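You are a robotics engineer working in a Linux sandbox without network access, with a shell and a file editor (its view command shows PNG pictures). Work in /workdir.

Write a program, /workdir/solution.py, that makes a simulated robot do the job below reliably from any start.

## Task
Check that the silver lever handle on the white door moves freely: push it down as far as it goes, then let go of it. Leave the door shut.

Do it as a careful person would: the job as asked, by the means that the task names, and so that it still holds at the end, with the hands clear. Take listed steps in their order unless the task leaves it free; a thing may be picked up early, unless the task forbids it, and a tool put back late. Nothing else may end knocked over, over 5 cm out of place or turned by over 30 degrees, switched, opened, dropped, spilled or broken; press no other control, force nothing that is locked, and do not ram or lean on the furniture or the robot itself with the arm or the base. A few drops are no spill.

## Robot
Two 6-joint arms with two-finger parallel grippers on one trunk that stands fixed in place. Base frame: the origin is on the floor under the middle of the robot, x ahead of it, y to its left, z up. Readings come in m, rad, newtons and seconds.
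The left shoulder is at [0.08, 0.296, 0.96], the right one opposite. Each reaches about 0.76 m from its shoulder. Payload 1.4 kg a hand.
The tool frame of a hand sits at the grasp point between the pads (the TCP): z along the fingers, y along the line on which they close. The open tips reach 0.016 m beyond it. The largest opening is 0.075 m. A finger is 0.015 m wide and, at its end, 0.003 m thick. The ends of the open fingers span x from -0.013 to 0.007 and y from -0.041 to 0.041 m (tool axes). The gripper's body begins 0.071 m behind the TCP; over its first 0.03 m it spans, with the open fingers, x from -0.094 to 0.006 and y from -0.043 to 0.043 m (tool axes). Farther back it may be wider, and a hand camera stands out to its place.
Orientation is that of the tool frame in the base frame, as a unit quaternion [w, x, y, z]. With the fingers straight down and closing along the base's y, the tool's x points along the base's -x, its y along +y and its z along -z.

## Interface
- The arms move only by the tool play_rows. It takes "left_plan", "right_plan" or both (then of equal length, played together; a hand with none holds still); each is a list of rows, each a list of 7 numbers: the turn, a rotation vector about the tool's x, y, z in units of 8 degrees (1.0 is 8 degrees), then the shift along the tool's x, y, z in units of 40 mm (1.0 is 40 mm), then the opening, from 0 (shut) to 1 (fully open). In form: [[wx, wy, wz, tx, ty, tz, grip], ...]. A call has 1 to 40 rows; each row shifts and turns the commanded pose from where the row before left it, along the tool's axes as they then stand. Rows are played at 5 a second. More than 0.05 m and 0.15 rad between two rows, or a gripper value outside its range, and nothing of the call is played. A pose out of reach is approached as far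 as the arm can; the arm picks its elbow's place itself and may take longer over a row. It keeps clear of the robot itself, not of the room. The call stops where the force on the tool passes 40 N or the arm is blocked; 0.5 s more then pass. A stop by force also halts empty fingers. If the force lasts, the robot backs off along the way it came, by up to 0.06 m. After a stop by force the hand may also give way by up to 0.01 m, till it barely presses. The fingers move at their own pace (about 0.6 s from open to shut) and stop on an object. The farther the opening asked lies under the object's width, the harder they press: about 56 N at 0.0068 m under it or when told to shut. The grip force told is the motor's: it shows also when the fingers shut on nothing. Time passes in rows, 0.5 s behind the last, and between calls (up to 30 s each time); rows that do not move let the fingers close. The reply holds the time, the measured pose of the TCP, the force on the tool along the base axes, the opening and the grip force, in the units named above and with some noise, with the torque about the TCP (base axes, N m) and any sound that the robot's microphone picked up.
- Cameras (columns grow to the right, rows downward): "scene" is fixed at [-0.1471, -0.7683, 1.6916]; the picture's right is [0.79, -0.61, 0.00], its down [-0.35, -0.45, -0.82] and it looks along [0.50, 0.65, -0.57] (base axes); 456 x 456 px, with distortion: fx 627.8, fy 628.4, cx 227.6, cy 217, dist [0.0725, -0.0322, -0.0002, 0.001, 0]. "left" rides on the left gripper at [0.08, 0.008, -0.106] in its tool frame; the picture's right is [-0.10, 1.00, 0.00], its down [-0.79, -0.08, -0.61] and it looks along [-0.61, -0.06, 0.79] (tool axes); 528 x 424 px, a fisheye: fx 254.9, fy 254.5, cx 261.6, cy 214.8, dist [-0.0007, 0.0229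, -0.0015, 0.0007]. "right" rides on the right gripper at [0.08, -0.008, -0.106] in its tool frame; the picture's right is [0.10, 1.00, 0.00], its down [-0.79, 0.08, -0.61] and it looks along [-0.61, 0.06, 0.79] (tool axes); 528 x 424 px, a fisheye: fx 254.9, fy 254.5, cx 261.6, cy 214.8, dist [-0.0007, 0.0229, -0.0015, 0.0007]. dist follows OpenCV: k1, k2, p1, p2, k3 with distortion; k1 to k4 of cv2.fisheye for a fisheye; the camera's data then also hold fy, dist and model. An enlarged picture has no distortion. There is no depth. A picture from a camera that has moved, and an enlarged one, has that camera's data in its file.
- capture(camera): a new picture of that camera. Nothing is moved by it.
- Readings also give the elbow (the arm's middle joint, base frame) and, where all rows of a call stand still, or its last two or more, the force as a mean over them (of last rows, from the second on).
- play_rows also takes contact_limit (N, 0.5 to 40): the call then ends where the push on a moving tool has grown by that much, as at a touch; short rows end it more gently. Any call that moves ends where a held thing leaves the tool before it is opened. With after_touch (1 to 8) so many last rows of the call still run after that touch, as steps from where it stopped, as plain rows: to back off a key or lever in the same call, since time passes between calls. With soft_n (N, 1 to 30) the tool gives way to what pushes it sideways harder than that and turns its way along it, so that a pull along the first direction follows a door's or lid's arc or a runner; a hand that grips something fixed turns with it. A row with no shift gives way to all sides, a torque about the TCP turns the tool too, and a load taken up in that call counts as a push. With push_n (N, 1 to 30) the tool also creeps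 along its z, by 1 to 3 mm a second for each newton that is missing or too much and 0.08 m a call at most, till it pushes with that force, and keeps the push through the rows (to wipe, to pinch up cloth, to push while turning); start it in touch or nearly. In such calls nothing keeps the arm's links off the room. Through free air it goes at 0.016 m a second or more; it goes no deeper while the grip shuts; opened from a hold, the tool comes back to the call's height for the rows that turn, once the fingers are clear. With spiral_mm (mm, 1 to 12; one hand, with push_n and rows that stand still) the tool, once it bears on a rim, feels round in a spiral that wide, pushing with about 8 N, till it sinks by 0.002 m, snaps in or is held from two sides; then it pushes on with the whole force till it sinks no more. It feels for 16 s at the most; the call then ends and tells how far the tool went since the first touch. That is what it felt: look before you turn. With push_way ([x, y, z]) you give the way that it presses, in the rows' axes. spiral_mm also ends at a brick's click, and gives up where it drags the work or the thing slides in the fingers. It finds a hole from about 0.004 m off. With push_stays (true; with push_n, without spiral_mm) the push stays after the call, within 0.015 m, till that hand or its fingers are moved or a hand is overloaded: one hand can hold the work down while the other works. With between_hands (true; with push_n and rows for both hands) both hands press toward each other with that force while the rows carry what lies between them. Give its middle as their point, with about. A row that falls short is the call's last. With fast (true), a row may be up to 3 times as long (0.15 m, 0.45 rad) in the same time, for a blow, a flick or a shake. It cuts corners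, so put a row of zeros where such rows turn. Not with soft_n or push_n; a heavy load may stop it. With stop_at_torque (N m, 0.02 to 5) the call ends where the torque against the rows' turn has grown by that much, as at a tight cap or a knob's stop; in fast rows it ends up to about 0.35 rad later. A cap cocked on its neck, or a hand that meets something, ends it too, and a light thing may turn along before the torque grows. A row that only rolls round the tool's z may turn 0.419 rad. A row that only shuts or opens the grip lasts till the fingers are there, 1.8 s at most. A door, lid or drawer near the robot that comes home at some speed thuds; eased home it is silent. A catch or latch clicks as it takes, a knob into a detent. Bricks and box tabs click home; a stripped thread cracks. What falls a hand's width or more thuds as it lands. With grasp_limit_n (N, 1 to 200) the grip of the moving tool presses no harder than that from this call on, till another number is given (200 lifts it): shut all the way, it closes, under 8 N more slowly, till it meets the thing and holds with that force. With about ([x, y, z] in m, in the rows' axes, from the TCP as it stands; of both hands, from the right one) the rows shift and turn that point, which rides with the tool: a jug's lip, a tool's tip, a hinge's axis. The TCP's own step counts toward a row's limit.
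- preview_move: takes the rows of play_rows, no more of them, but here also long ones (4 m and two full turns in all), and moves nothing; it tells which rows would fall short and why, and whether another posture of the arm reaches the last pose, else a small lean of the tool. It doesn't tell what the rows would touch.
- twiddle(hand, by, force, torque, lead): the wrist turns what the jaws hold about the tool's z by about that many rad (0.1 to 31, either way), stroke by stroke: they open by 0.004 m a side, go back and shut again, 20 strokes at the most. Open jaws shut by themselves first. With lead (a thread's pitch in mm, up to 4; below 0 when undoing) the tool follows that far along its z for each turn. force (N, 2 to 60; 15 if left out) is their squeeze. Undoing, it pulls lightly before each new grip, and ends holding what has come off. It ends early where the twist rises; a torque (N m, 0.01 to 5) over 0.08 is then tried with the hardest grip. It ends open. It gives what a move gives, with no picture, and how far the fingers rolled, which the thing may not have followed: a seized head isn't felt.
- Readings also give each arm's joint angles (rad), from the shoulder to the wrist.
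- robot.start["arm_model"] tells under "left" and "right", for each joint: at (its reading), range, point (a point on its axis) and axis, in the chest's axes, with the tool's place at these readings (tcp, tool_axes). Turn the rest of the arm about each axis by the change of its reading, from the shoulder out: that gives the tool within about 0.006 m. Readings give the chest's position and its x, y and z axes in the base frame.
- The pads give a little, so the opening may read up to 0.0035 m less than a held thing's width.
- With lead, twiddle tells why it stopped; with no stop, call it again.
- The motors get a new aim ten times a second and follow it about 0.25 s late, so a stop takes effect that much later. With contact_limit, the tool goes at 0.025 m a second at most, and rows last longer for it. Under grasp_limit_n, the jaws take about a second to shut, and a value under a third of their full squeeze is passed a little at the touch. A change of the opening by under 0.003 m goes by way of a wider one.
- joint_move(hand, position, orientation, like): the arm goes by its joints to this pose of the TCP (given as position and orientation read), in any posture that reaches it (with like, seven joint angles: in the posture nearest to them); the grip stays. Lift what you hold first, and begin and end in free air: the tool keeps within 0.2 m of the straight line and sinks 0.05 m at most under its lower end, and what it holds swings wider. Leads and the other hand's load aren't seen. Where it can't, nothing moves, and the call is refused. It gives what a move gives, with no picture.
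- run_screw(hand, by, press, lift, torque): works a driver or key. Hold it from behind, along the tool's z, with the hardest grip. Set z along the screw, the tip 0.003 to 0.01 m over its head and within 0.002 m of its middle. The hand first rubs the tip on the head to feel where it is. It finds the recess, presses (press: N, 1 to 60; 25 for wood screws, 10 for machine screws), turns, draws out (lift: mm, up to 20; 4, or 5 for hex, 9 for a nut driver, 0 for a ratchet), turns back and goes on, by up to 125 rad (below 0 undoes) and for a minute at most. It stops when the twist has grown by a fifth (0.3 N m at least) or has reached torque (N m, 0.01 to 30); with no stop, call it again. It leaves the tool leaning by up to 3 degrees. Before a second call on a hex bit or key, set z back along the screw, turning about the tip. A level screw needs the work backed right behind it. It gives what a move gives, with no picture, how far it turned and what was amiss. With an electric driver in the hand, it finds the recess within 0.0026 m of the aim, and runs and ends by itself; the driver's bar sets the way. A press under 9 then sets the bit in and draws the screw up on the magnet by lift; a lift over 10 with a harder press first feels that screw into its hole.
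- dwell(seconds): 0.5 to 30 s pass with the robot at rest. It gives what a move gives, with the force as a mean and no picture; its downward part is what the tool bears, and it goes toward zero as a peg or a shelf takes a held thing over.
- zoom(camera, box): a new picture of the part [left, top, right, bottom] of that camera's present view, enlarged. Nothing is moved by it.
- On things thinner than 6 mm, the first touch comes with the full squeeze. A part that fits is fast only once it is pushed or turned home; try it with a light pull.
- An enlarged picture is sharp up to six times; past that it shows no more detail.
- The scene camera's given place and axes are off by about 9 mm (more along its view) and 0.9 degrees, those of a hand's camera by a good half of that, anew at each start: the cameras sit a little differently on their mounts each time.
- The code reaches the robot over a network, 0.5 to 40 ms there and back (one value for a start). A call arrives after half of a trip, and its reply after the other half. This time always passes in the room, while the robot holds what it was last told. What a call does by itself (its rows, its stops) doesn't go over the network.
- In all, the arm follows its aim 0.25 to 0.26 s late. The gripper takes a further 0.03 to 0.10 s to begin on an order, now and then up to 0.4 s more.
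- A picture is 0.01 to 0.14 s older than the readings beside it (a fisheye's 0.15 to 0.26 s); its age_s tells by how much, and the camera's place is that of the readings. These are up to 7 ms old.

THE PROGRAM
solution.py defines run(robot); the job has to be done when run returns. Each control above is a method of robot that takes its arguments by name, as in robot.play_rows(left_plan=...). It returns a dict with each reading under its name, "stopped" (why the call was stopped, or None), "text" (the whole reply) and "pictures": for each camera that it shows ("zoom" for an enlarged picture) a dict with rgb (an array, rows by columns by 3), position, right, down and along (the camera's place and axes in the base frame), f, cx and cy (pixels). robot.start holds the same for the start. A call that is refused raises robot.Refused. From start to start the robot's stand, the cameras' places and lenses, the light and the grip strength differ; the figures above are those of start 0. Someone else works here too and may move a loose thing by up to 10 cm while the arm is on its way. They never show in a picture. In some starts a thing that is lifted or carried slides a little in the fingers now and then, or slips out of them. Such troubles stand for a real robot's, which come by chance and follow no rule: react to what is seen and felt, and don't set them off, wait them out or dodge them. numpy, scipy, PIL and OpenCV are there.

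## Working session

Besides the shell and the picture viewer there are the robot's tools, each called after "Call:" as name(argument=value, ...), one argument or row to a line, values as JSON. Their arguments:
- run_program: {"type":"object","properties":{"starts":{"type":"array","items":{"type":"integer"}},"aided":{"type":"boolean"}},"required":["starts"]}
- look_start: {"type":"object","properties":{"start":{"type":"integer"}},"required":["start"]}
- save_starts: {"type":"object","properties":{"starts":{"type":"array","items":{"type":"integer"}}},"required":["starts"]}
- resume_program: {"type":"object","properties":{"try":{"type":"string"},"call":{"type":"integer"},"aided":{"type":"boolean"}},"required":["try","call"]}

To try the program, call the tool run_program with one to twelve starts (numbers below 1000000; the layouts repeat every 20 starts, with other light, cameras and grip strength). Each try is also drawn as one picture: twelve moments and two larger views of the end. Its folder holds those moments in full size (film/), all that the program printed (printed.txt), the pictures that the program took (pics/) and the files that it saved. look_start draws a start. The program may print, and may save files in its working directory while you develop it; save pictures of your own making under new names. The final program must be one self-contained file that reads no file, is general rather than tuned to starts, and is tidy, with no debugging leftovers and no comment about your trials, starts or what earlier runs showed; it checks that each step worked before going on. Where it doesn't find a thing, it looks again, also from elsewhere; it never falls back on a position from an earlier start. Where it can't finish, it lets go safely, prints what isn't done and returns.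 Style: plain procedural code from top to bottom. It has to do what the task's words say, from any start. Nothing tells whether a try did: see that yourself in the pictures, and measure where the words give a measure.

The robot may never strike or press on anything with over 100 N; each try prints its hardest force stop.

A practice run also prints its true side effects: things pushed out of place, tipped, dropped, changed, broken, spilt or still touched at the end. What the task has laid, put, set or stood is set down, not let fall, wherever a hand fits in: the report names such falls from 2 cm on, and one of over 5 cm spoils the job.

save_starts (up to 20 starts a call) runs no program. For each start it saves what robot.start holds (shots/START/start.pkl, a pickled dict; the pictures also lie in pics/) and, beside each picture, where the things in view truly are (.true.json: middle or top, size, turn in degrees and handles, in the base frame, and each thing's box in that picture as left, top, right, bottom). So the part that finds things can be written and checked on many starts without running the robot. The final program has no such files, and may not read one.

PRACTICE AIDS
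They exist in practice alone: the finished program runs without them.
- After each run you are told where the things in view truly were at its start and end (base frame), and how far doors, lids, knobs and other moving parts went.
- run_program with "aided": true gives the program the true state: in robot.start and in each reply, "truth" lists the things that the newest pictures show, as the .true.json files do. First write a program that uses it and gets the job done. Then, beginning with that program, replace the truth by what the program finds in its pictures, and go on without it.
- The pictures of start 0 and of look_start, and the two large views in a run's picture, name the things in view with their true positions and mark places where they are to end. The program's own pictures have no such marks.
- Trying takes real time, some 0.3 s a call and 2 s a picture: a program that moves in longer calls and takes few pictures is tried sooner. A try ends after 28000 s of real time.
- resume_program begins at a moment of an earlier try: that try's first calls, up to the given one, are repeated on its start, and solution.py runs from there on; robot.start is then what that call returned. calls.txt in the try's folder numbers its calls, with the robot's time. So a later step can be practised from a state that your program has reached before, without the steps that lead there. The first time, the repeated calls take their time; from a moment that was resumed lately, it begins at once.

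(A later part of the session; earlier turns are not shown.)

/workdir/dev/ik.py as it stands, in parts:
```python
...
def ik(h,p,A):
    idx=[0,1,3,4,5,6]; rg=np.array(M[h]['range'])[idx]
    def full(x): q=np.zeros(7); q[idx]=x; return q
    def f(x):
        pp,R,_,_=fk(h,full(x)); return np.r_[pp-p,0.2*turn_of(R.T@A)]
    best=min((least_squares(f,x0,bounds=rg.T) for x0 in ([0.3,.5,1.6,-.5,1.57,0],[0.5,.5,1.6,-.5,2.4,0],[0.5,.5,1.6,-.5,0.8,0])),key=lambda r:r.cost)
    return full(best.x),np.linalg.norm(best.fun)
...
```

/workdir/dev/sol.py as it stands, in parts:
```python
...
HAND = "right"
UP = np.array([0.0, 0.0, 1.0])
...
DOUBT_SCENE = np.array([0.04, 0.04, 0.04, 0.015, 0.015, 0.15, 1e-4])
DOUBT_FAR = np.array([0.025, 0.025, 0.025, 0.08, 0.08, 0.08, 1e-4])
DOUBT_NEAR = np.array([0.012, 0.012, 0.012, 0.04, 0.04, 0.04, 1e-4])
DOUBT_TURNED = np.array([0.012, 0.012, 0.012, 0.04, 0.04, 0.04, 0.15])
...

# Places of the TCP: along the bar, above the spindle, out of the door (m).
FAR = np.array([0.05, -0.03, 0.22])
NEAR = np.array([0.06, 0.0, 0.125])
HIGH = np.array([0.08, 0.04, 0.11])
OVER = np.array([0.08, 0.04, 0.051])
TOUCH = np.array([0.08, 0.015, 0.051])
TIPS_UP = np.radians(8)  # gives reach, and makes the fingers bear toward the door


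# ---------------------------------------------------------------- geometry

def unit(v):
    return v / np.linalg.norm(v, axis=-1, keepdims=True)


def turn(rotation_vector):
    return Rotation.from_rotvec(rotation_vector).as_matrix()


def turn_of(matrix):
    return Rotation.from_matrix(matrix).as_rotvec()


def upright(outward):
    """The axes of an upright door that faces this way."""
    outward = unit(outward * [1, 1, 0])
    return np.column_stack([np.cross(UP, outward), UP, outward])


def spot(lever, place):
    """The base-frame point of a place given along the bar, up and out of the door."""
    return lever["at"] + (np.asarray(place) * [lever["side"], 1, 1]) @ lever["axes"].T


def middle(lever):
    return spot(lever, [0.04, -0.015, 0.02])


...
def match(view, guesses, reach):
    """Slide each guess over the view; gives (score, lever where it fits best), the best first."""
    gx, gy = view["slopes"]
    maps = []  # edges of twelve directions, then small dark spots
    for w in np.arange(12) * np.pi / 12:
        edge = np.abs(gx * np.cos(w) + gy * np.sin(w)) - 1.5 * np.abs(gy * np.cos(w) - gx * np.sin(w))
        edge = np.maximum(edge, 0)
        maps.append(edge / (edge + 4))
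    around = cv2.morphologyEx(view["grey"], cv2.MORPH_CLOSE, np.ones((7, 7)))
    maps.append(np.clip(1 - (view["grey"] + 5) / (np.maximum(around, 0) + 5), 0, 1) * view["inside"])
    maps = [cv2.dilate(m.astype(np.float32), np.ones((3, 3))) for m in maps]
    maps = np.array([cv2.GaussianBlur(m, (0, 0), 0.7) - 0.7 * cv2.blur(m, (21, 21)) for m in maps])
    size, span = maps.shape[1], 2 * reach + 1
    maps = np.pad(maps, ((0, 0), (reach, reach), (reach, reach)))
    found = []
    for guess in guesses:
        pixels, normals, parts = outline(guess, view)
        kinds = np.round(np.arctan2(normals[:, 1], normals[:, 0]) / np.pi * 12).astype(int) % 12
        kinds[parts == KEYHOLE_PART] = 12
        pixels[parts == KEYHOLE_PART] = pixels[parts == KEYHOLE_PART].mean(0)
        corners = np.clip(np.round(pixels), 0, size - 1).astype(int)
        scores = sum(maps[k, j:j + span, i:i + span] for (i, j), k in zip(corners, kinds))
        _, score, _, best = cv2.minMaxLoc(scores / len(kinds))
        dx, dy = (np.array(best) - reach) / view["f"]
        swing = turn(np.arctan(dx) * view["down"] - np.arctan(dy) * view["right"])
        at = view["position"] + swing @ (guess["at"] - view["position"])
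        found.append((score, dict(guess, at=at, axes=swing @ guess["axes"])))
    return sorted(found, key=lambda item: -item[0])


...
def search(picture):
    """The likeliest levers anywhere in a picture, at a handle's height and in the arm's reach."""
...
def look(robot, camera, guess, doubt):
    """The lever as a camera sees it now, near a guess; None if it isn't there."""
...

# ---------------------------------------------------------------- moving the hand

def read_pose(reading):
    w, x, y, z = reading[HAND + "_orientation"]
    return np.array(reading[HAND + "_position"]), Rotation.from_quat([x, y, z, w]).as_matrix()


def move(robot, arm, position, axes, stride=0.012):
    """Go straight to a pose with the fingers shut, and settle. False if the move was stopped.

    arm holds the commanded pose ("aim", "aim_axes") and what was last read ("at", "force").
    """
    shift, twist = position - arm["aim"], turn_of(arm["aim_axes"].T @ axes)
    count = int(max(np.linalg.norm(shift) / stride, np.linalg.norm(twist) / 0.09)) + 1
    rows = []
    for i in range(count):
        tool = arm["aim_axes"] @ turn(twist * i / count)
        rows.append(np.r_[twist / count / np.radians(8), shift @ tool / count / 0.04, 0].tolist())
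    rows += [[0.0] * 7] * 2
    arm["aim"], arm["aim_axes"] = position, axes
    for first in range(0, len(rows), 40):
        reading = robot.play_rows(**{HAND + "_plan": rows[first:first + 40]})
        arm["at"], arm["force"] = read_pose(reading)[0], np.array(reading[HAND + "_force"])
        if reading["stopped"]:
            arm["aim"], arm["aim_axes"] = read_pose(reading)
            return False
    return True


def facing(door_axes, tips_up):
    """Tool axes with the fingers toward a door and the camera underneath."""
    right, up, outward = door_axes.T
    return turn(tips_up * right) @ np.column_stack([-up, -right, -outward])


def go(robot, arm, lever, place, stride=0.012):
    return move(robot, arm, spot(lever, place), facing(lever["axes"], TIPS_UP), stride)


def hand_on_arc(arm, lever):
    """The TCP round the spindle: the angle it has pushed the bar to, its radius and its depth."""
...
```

View /workdir/dev/o.png

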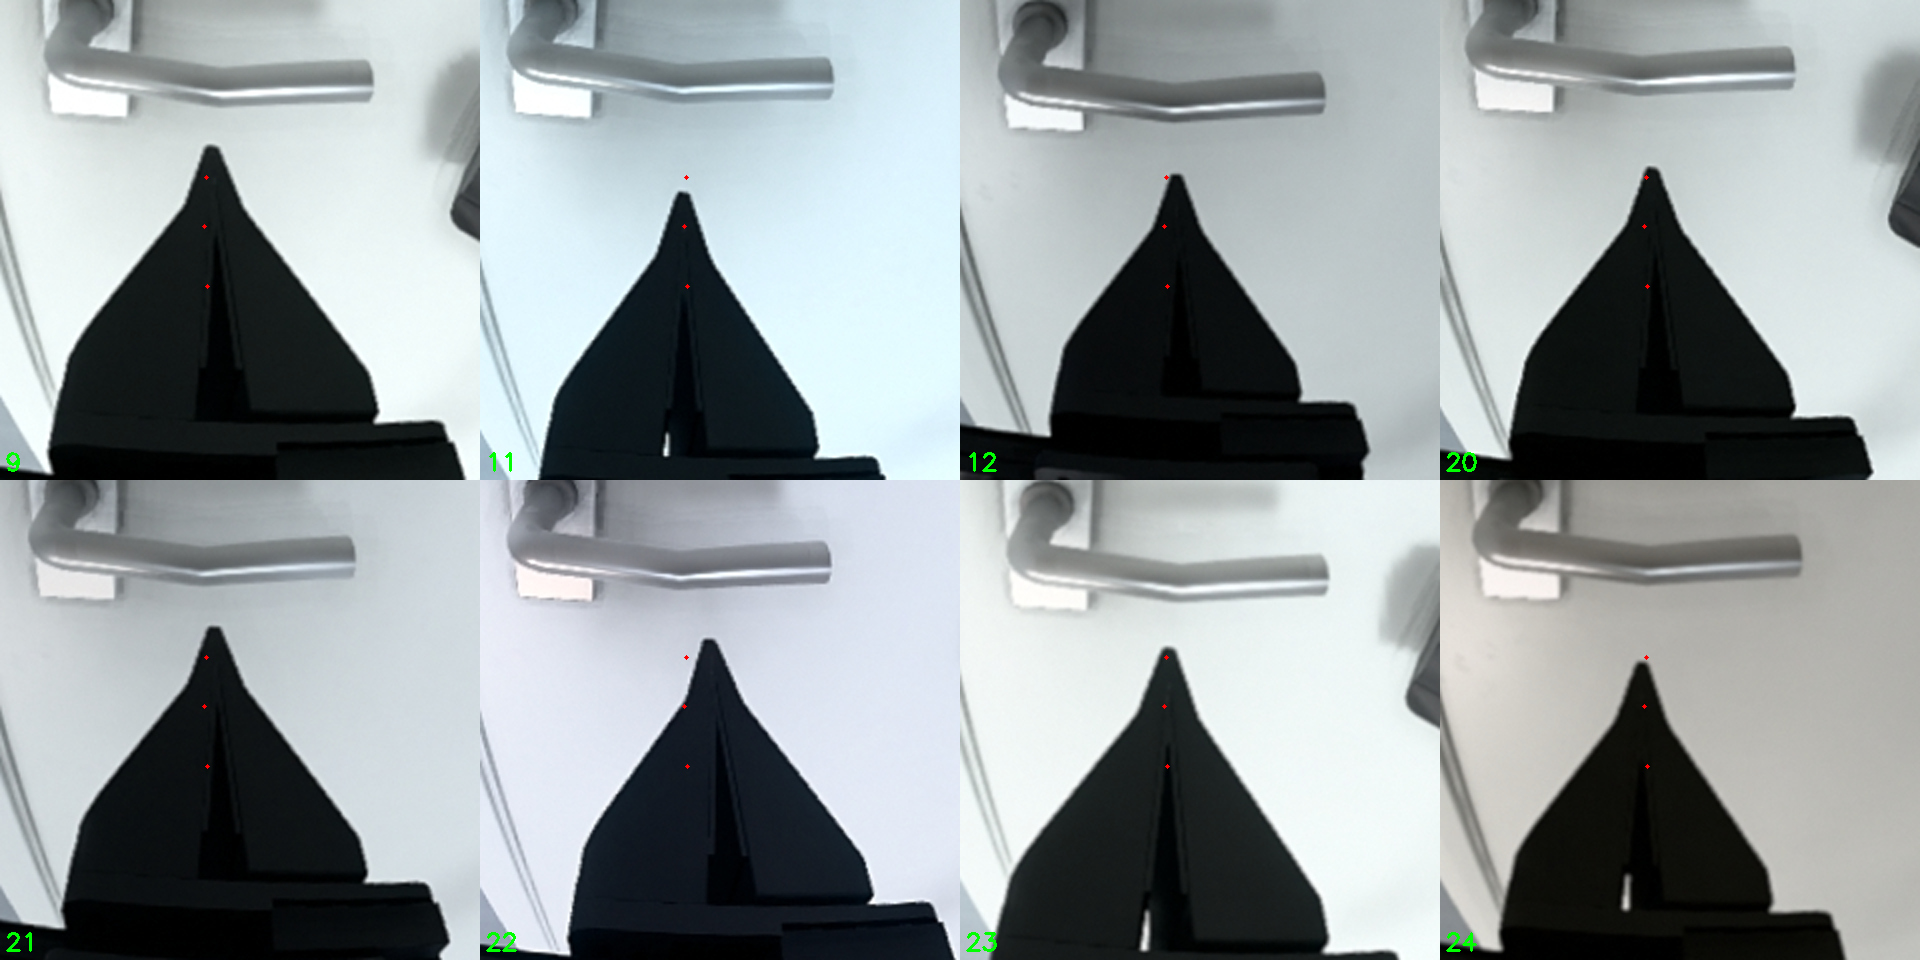

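```bash
cd /workdir; cp dev/sol.py dev/sol_v1.py; python3 - <<'E'
s=open('dev/sol.py').read()
head=s[:s.index('# ---------------------------------------------------------------- moving the hand')]
old=head[head.index('# Places of the TCP'):head.index('\n\n# ---------------------------------------------------------------- geometry')]
new='''# Places of the TCP: along the bar, above the spindle, out of the door (m).
FAR = np.array([0.05, -0.03, 0.22])
NEAR = np.array([0.06, 0.0, 0.125])
HIGH = np.array([0.094, 0.045, 0.11])
OVER = np.array([0.094, 0.045, 0.05])
TOUCH = np.array([0.094, 0.013, 0.05])
TIPS_UP = np.radians(8)  # gives reach, and makes the fingers bear toward the door
BAR_DROOP = np.radians(8)  # of the bar's outer half, where the fingers lie

# The arm (m): its first axis at shoulder height, then the links as far as the TCP.
ARM_FOOT, FOOT_TO_SHOULDER, SHOULDER_TO_WRIST = np.array([0.06, -0.3, 0.96]), 0.02, 0.513
WRIST_LINK, WRIST_TO_TCP = 0.074, np.array([0.043, 0.0, 0.167])
'''
head=head.replace(old,new)
tail='''# ---------------------------------------------------------------- moving the hand

def take_reading(arm, reading):
    """Note the hand's measured pose and force."""
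    w, x, y, z = reading[HAND + "_orientation"]
    arm["at"] = np.array(reading[HAND + "_position"])
    arm["axes"] = Rotation.from_quat([x, y, z, w]).as_matrix()
    arm["force"] = np.array(reading[HAND + "_force"])


def within_reach(position, axes):
    """The position, drawn toward the shoulder if the elbow would have to be quite straight."""
    wrist = position - axes @ WRIST_TO_TCP - ARM_FOOT
    ahead = unit(wrist * [1, 1, 0])
    link = unit((axes[:, 2] @ ahead) * ahead + axes[2, 2] * UP)
    stretch = wrist - WRIST_LINK * link - FOOT_TO_SHOULDER * ahead
    return position - max(np.linalg.norm(stretch) - SHOULDER_TO_WRIST, 0) * unit(stretch)


def move(robot, arm, position, axes, stride=0.012):
    """Go straight to a pose with the fingers shut, and settle. False if the move was stopped.

    arm holds the commanded pose ("aim", "aim_axes") and the last reading. A stop resets the
    command, which from then on is only roughly known ("unsure").
    """
    position = within_reach(position, axes)
    shift, twist = position - arm["aim"], turn_of(arm["aim_axes"].T @ axes)
    count = int(max(np.linalg.norm(shift) / stride, np.linalg.norm(twist) / 0.09)) + 1
    rows = []
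    for i in range(count):
        tool = arm["aim_axes"] @ turn(twist * i / count)
        rows.append(np.r_[twist / count / np.radians(8), shift @ tool / count / 0.04, 0].tolist())
    rows += [[0.0] * 7] * 2
    arm.update(aim=position, aim_axes=axes)
    for first in range(0, len(rows), 40):
        reading = robot.play_rows(**{HAND + "_plan": rows[first:first + 40]})
        take_reading(arm, reading)
        if reading["stopped"]:
            arm.update(aim=arm["at"], aim_axes=arm["axes"], unsure=True)
            return False
    return True


def regain_aim(robot, arm):
    """In free air: make the commanded pose known again, by commanding the present one outright."""
    x, y, z, w = Rotation.from_matrix(arm["axes"]).as_quat().tolist()
    arm.update(aim=arm["at"], aim_axes=arm["axes"], unsure=False)
    try:
        take_reading(arm, robot.joint_move(hand=HAND, position=arm["at"].tolist(), orientation=[w, x, y, z]))
    except robot.Refused:
        arm["unsure"] = True


def facing(door_axes, tips_up):
    """Tool axes with the fingers toward a door and the camera underneath."""
    right, up, outward = door_axes.T
    return turn(tips_up * right) @ np.column_stack([-up, -right, -outward])


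def hand_on_arc(arm, lever):
    """The angle to which the hand has pushed the bar, and the hand's distance from the door."""
    along, up, out = (arm["at"] - lever["at"]) @ lever["axes"] * [lever["side"], 1, 1]
    return np.arctan2(-up, along) + np.arctan2(TOUCH[1], TOUCH[0]), out


def swing(lever, angle):
    """The rotation that takes the bar down by this angle."""
    return turn(-lever["side"] * angle * lever["axes"][:, 2])


def pushing_way(lever, angle):
    return -swing(lever, max(angle, 0.0) + BAR_DROOP) @ UP


def lead(arm, lever):
    """How far the command runs ahead of the hand: the soft arm's push grows with it."""
    return (arm["aim"] - arm["at"]) @ pushing_way(lever, hand_on_arc(arm, lever)[0])


def arc_step(robot, arm, lever, tool, step, depth, stride):
    """Push a step more (or less) square to the bar, with the fingers rolled to lie flat on it."""
    angle = hand_on_arc(arm, lever)[0]
    on_arc = lever["at"] + swing(lever, angle) @ (spot(lever, [*TOUCH[:2], depth]) - lever["at"])
    position = on_arc + (lead(arm, lever) + step) * pushing_way(lever, angle)
    return move(robot, arm, position, tool @ turn([0, 0, lever["side"] * max(angle, 0.0)]), stride)


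# ---------------------------------------------------------------- the steps of the job

def find_lever(robot, arm):
    """Search the scene camera's view; failing that, turn the hand about and use its camera too."""
    home = arm["at"]
    for yaw in (None, 0.0, 0.7, -0.7):
        if yaw is not None:
            ahead = upright(-np.array([np.cos(yaw), np.sin(yaw), 0]))
            move(robot, arm, home + 0.1 * UP, facing(ahead, -0.3), 0.03)
        for camera in ("scene",) if yaw is None else ("scene", HAND):
            for guess in search(robot.capture(camera=camera)["pictures"][camera]):
                lever = look(robot, camera, guess, DOUBT_SCENE if camera == "scene" else DOUBT_FAR)
                if lever:
                    return dict(lever, axes=upright(lever["axes"][:, 2]))
    return None


def look_from(robot, arm, lever, place, doubt, stride=0.012):
    """The lever as the hand's camera sees it from a place, or else from others beside it."""
    for aside in ([0, 0, 0], [0.04, -0.03, 0.03], [-0.04, 0.02, 0.03]):
        if move(robot, arm, spot(lever, place + aside), facing(lever["axes"], TIPS_UP), stride):
            seen = look(robot, HAND, lever, doubt)
            if seen:
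                return seen
    return None


def touch_bar(robot, arm, lever, tool):
    """Lower the fingers till the bar holds them up; gives the lever at the height so felt, or None."""
    if not (move(robot, arm, spot(lever, HIGH), tool) and move(robot, arm, spot(lever, OVER), tool, 0.006)):
        return None
    for height in np.arange(OVER[1] - 0.016, -0.05, -0.008):
        before = arm["at"]
        if not move(robot, arm, spot(lever, [TOUCH[0], height, TOUCH[2]]), tool, 0.005):
            return None
        if lead(arm, lever) > 0.02 and (before - arm["at"]) @ UP < 0.003:
            return dict(lever, at=lever["at"] + UP * (arm["at"] - spot(lever, TOUCH)))
    return None


def push_down(robot, arm, lever, tool, seen):
    """Push along the arc till more push brings no more travel; gives the lever as seen there, or None."""
    stalls, down = 0, None
    while stalls < 3:
        before = dict(arm)
        if not arc_step(robot, arm, lever, tool, 0.007, TOUCH[2], 0.004):
            arm.update(aim=before["at"], aim_axes=before["axes"])  # it was reset before the bar rose
            break
        angle = hand_on_arc(arm, lever)[0]
        if angle > np.radians(70) or lead(arm, lever) > 0.12:
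            return None
        if angle < np.radians(20) or angle - hand_on_arc(before, lever)[0] > np.radians(1):
            stalls, down = 0, None
        else:
            stalls += 1
            down = down or look(robot, HAND, dict(seen, angle=angle), DOUBT_TURNED)
    return down if down and down["angle"] > np.radians(20) else None


def let_up(robot, arm, lever, tool):
    """Rise with the bar and off it, edging toward the door for as long as that is unlatched."""
    depth = (arm["aim"] - lever["at"]) @ lever["axes"][:, 2]
    deepest = hand_on_arc(arm, lever)[1]
    for _ in range(30):
        angle, out = hand_on_arc(arm, lever)
        if angle < np.radians(-8):
            break
        deepest = min(deepest, out)
        if angle > np.radians(10):
            depth = max(depth - 0.0006 - 0.02 * max(lead(arm, lever), 0) - (out - deepest), 0.03)
        arc_step(robot, arm, lever, tool, -0.012, depth, 0.002 if 0 < angle < np.radians(10) else 0.005)


def work_lever(robot, arm, seen, door_axes, ajar):
    """From in front of the lever: push it down, let it up and draw back. True if it met its stop."""
    # The hand's true tilt differs from its reading, but it travels along the room's own axes.
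    tool = facing(seen["axes"], TIPS_UP)
    at = arm["at"] - door_axes @ ((arm["at"] - seen["at"]) @ seen["axes"])
    lever = touch_bar(robot, arm, dict(seen, at=at, axes=door_axes), tool)
    down = None
    if lever:
        down = push_down(robot, arm, lever, tool, seen)
        if ajar:
            move(robot, arm, arm["aim"] - ajar * door_axes[:, 2], arm["aim_axes"], 0.002)
        let_up(robot, arm, lever, tool)
    move(robot, arm, arm["aim"] + 0.08 * door_axes[:, 2], tool)
    if arm["unsure"]:
        regain_aim(robot, arm)
    if down:
        print("The lever went down to its stop, at about %.0f degrees." % np.degrees(down["angle"]))
    else:
        print("The lever was not seen at its stop." if lever else "The fingers did not meet the lever.")
    return down is not None


def run(robot):
    arm = dict(unsure=False)
    take_reading(arm, robot.start)
    arm.update(aim=arm["at"], aim_axes=arm["axes"])
    home, home_axes = arm["at"], arm["axes"]

    lever = find_lever(robot, arm)
    if lever is None:
        print("Not done: no lever handle was found.")
        return
    door_axes = lever["axes"]

    shut = look_from(robot, arm, lever, FAR, DOUBT_FAR, 0.025)
    shut = shut and look_from(robot, arm, shut, NEAR, DOUBT_NEAR)
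    if shut is None:
        print("Not done: the hand's camera does not see the lever.")
        move(robot, arm, home, home_axes, 0.025)
        return

    seen, pushed, ajar = shut, False, 0.0
    for _ in range(3):
        pushed = work_lever(robot, arm, dict(seen, angle=0.0), door_axes, ajar) or pushed
        seen = look_from(robot, arm, dict(seen, angle=0.0), NEAR, DOUBT_TURNED)
        if seen is None:
            break
        gap = (middle(seen) - middle(shut)) @ door_axes[:, 2]
        ajar = gap if gap > 0.005 else 0.0
        if pushed and not ajar:
            break

    move(robot, arm, spot(seen or shut, FAR), arm["aim_axes"])
    move(robot, arm, home, home_axes, 0.025)
    if not pushed:
        print("Not done: the lever was not taken to its stop.")
    if seen is None:
        print("Not checked: the lever and the door could not be seen afterwards.")
    elif ajar:
        print("Not done: the door stands ajar by about %.0f mm." % (1000 * ajar))
    elif seen["angle"] > np.radians(8):
        print("The lever does not move freely: it did not come back up.")
    elif pushed:
        print("Done: the lever moves freely and is back up; the door is shut.")
'''
head=head.replace('''        swing = turn(np.arctan(dx) * view["down"] - np.arctan(dy) * view["right"])
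        at = view["position"] + swing @ (guess["at"] - view["position"])
        found.append((score, dict(guess, at=at, axes=swing @ guess["axes"])))''','''        slide = turn(np.arctan(dx) * view["down"] - np.arctan(dy) * view["right"])
        at = view["position"] + slide @ (guess["at"] - view["position"])
        found.append((score, dict(guess, at=at, axes=slide @ guess["axes"])))''')
open('dev/sol.py','w').write(head+tail)
E
cat > dev/wrap.py <<'E'


import pickle as _pk, time as _time
_LOG=open('log.txt','w'); _PICS=[]; _T={}
def _log(*a): print(*a,file=_LOG,flush=True)
_fit=fit
def fit(picture,guess,doubt):
    q,l=_fit(picture,guess,doubt)
    _PICS.append((picture,guess,doubt,q,l))
    _log('fit',picture.get('model','zoom'),'q=%.2f ang=%.1f'%(q,np.degrees(l['angle'])),'at',l['at'].round(4),'d',((middle(l)-middle(guess))@l['axes']*1e3).round(1),'rot',np.degrees(turn_of(guess['axes'].T@l['axes'])).round(1),'side',l['side'])
    return q,l
_arc=arc_step
def arc_step(robot,arm,lever,tool,step,depth,stride):
    _T['arc']=True
    ok=_arc(robot,arm,lever,tool,step,depth,stride)
    _T['arc']=False
    a,d=hand_on_arc(arm,lever)
    r=np.hypot(*((arm['at']-lever['at'])@lever['axes'])[:2])
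    _log('arc %+.0f cmd=%.1f(%.1f) a=%.1f r=%.1f dep=%.1f lead=%.1f lag=%.1f Fn=%.1f Fz=%.1f'%(step*1e3,depth*1e3,(arm['aim']-lever['at'])@lever['axes'][:,2]*1e3,np.degrees(a),r*1e3,d*1e3,lead(arm,lever)*1e3,np.linalg.norm(arm['at']-arm['aim'])*1e3,arm['force']@lever['axes'][:,2],arm['force'][2]),'true=%s door=%s'%(_T.get('door lever'),_T.get('door')),'J3=%.2f'%_T['J'][3])
    return ok
_touch=touch_bar
def touch_bar(robot,arm,lever,tool):
    l=_touch(robot,arm,lever,tool)
    _log('touch',None if l is None else 'dz=%.1f'%(1e3*(l['at']-lever['at'])[2]),'lead=%.1f'%(1e3*lead(arm,lever)),'place',((arm['at']-lever['at'])@lever['axes']*1e3).round(1),'true',_T.get('door lever'))
    return l
class _R:
    def __init__(s,r): s.r=r; s.start=r.start; s.Refused=r.Refused
    def __getattr__(s,n):
        def f(**k):
            try: o=getattr(s.r,n)(**k)
            except s.Refused as e:
                _log('REFUSED',n,e); raise
            for x in o.get('truth') or []: _T[x['name']]=x['now']
            if n in('play_rows','joint_move'):
                _T['J']=o['right_joint angles']
                if not _T.get('arc'): _log('move' if n=='play_rows' else n,o['t'],o['right_position'],o['right_force'],'J3=%.2f'%_T['J'][3])
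                if o['stopped']: _log('STOP',o['stopped'])
                for line in o['text'].split('\n'):
                    if not line.startswith(('t:','left','right_','chest','right joints','stops so far','stopped in')): _log('TEXT',line)
            return o
        return f
_run=run
def run(robot):
    try: _run(_R(robot))
    finally: _pk.dump(_PICS,open('fits.pkl','wb'))
E
cat dev/sol.py dev/wrap.py > solution.py; cd dev; python3 - <<'E'
import ik,numpy as np
from sol import *
ax=upright(np.array([-1.,-1,0]))
for at in ([.759,.083,1.02],[.8,.1,1.02],[.8,.1,1.08],[.8,.1,0.96]):
    L=dict(at=np.array(at),axes=ax,side=-1,angle=0)
    for roll in (0,-0.7):
        A=facing(ax,TIPS_UP)@turn([0,0,roll]); p=spot(L,OVER); p2=within_reach(p,A)
        q,e=ik.ik('right',p2,A); print(np.linalg.norm(p-p2).round(4),q.round(2),round(e,4))
E
```

```text
Traceback (most recent call last):
  File "<stdin>", line 1, in <module>
  File "/workdir/dev/ik.py", line 5, in <module>
    M=pickle.load(open('shots/0/start.pkl','rb'))['arm_model']
                  ~~~~^^^^^^^^^^^^^^^^^^^^^^^^^^
FileNotFoundError: [Errno 2] No such file or directory: 'shots/0/start.pkl'
```

Call:
run_program(
  starts=[9,11,12,16,20,21,22,23,24],
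  aided=true,
)

```text
start 9: the program ran to its end; ended at 76 s after 50 calls; force stops 1, the hardest at 40 N; side effects: none; picture: runs/012_start9/film.png
truly, at the start (base frame, m): door lever middle [0.675, 0.125, 1.021], turned to -0.0 degrees (shut 0.0, open 40.0); door middle [0.471, 0.33, 0.999], turned to 0.0 degrees (shut 0.0, open 100.0)
truly, at the end (base frame, m): door lever middle [0.675, 0.125, 1.021], turned to -0.0 degrees (shut 0.0, open 40.0); door middle [0.471, 0.33, 0.999], turned to 0.0 degrees (shut 0.0, open 100.0)
truly, parts that move: door lever turns from 0 (shut) to 40 (open) degrees: -0 at the start, -0 to 40 on the way, -0 at the end; door turns from 0 (shut) to 100 (open) degrees: 0 at the start, 0 to 0 on the way, 0 at the end; light switch rocker turns from -7 (shut) to 7 (open) degrees: 7 at the start, 7 to 7 on the way, 7 at the end
The lever went down to its stop, at about 38 degrees.
Done: the lever moves freely and is back up; the door is shut.

start 11: the program ran to its end; ended at 81 s after 53 calls; force stops 0; side effects: none; picture: runs/012_start11/film.png
truly, at the start (base frame, m): door lever middle [0.71, 0.09, 1.021], turned to -0.0 degrees (shut 0.0, open 40.0); door middle [0.506, 0.294, 0.999], turned to 0.0 degrees (shut 0.0, open 100.0)
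truly, at the end (base frame, m): door lever middle [0.71, 0.09, 1.021], turned to -0.0 degrees (shut 0.0, open 40.0); door middle [0.506, 0.294, 0.999], turned to 0.0 degrees (shut 0.0, open 100.0)
truly, parts that move: door lever turns from 0 (shut) to 40 (open) degrees: -0 at the start, -0 to 40 on the way, -0 at the end; door turns from 0 (shut) to 100 (open) degrees: 0 at the start, 0 to 0 on the way, 0 at the end; light switch rocker turns from -7 (shut) to 7 (open) degrees: 7 at the start, 7 to 7 on the way, 7 at the end
The lever went down to its stop, at about 39 degrees.
Done: the lever moves freely and is back up; the door is shut.

start 12: the program ran to its end; ended at 84 s after 55 calls; force stops 0; side effects: none; picture: runs/012_start12/film.png
truly, at the start (base frame, m): door lever middle [0.746, 0.125, 1.021], turned to -0.0 degrees (shut 0.0, open 40.0); door middle [0.542, 0.33, 0.999], turned to 0.0 degrees (shut 0.0, open 100.0)
truly, at the end (base frame, m): door lever middle [0.746, 0.125, 1.021], turned to -0.0 degrees (shut 0.0, open 40.0); door middle [0.542, 0.33, 0.999], turned to -0.0 degrees (shut 0.0, open 100.0)
truly, parts that move: door lever turns from 0 (shut) to 40 (open) degrees: -0 at the start, -0 to 40 on the way, -0 at the end; door turns from 0 (shut) to 100 (open) degrees: 0 at the start, 0 to 0 on the way, -0 at the end; light switch rocker turns from -7 (shut) to 7 (open) degrees: 7 at the start, 7 to 7 on the way, 7 at the end
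The lever went down to its stop, at about 39 degrees.
Done: the lever moves freely and is back up; the door is shut.

start 16: the program ran to its end; ended at 89 s after 57 calls; force stops 0; side effects: none; picture: runs/012_start16/film.png
truly, at the start (base frame, m): door lever middle [0.746, 0.125, 1.021], turned to -0.0 degrees (shut 0.0, open 40.0); door middle [0.542, 0.33, 0.999], turned to 0.0 degrees (shut 0.0, open 100.0)
truly, at the end (base frame, m): door lever middle [0.746, 0.125, 1.021], turned to -0.0 degrees (shut 0.0, open 40.0); door middle [0.542, 0.329, 0.999], turned to 0.0 degrees (shut 0.0, open 100.0)
truly, parts that move: door lever turns from 0 (shut) to 40 (open) degrees: -0 at the start, -0 to 40 on the way, -0 at the end; door turns from 0 (shut) to 100 (open) degrees: 0 at the start, 0 to 0 on the way, 0 at the end; light switch rocker turns from -7 (shut) to 7 (open) degrees: 7 at the start, 7 to 7 on the way, 7 at the end
The lever went down to its stop, at about 39 degrees.
Done: the lever moves freely and is back up; the door is shut.

start 20: the program ran to its end; ended at 85 s after 55 calls; force stops 0; side effects: none; picture: runs/012_start20/film.png
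truly, at the start (base frame, m): door lever middle [0.675, 0.125, 1.021], turned to -0.0 degrees (shut 0.0, open 40.0); door middle [0.471, 0.33, 0.999], turned to 0.0 degrees (shut 0.0, open 100.0)
truly, at the end (base frame, m): door lever middle [0.675, 0.125, 1.021], turned to -0.0 degrees (shut 0.0, open 40.0); door middle [0.471, 0.33, 0.999], turned to 0.0 degrees (shut 0.0, open 100.0)
truly, parts that move: door lever turns from 0 (shut) to 40 (open) degrees: -0 at the start, -0 to 40 on the way, -0 at the end; door turns from 0 (shut) to 100 (open) degrees: 0 at the start, 0 to 0 on the way, 0 at the end; light switch rocker turns from -7 (shut) to 7 (open) degrees: 7 at the start, 7 to 7 on the way, 7 at the end
The lever went down to its stop, at about 40 degrees.
Done: the lever moves freely and is back up; the door is shut.

start 21: the program ran to its end; ended at 89 s after 56 calls; force stops 0; side effects: none; picture: runs/012_start21/film.png
truly, at the start (base frame, m): door lever middle [0.746, 0.125, 1.021], turned to -0.0 degrees (shut 0.0, open 40.0); door middle [0.542, 0.33, 0.999], turned to 0.0 degrees (shut 0.0, open 100.0)
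truly, at the end (base frame, m): door lever middle [0.746, 0.125, 1.021], turned to -0.0 degrees (shut 0.0, open 40.0); door middle [0.542, 0.33, 0.999], turned to -0.0 degrees (shut 0.0, open 100.0)
truly, parts that move: door lever turns from 0 (shut) to 40 (open) degrees: -0 at the start, -0 to 40 on the way, -0 at the end; door turns from 0 (shut) to 100 (open) degrees: 0 at the start, 0 to 0 on the way, -0 at the end; light switch rocker turns from -7 (shut) to 7 (open) degrees: 7 at the start, 7 to 7 on the way, 7 at the end
The lever went down to its stop, at about 39 degrees.
Done: the lever moves freely and is back up; the door is shut.

start 22: the program ran to its end; ended at 81 s after 52 calls; force stops 1, the hardest at 40 N; side effects: none; picture: runs/012_start22/film.png
truly, at the start (base frame, m): door lever middle [0.71, 0.09, 1.021], turned to -0.0 degrees (shut 0.0, open 40.0); door middle [0.506, 0.294, 0.999], turned to 0.0 degrees (shut 0.0, open 100.0)
truly, at the end (base frame, m): door lever middle [0.71, 0.09, 1.021], turned to -0.0 degrees (shut 0.0, open 40.0); door middle [0.506, 0.294, 0.999], turned to 0.0 degrees (shut 0.0, open 100.0)
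truly, parts that move: door lever turns from 0 (shut) to 40 (open) degrees: -0 at the start, -0 to 40 on the way, -0 at the end; door turns from 0 (shut) to 100 (open) degrees: 0 at the start, 0 to 0 on the way, 0 at the end; light switch rocker turns from -7 (shut) to 7 (open) degrees: 7 at the start, 7 to 7 on the way, 7 at the end
The lever went down to its stop, at about 38 degrees.
Done: the lever moves freely and is back up; the door is shut.

start 23: the program ran to its end; ended at 88 s after 56 calls; force stops 0; side effects: none; picture: runs/012_start23/film.png
truly, at the start (base frame, m): door lever middle [0.675, 0.125, 1.021], turned to -0.0 degrees (shut 0.0, open 40.0); door middle [0.471, 0.33, 0.999], turned to 0.0 degrees (shut 0.0, open 100.0)
truly, at the end (base frame, m): door lever middle [0.675, 0.125, 1.021], turned to -0.0 degrees (shut 0.0, open 40.0); door middle [0.471, 0.33, 0.999], turned to 0.0 degrees (shut 0.0, open 100.0)
truly, parts that move: door lever turns from 0 (shut) to 40 (open) degrees: -0 at the start, -0 to 40 on the way, -0 at the end; door turns from 0 (shut) to 100 (open) degrees: 0 at the start, 0 to 0 on the way, 0 at the end; light switch rocker turns from -7 (shut) to 7 (open) degrees: 7 at the start, 7 to 7 on the way, 7 at the end
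The lever went down to its stop, at about 39 degrees.
Done: the lever moves freely and is back up; the door is shut.

start 24: the program ran to its end; ended at 92 s after 58 calls; force stops 0; side effects: none; picture: runs/012_start24/film.png
truly, at the start (base frame, m): door lever middle [0.746, 0.125, 1.021], turned to -0.0 degrees (shut 0.0, open 40.0); door middle [0.542, 0.33, 0.999], turned to 0.0 degrees (shut 0.0, open 100.0)
truly, at the end (base frame, m): door lever middle [0.746, 0.125, 1.021], turned to -0.0 degrees (shut 0.0, open 40.0); door middle [0.542, 0.33, 0.999], turned to 0.0 degrees (shut 0.0, open 100.0)
truly, parts that move: door lever turns from 0 (shut) to 40 (open) degrees: -0 at the start, -0 to 40 on the way, -0 at the end; door turns from 0 (shut) to 100 (open) degrees: 0 at the start, 0 to 0 on the way, 0 at the end; light switch rocker turns from -7 (shut) to 7 (open) degrees: 7 at the start, 7 to 7 on the way, 7 at the end
The lever went down to its stop, at about 40 degrees.
Done: the lever moves freely and is back up; the door is shut.
```

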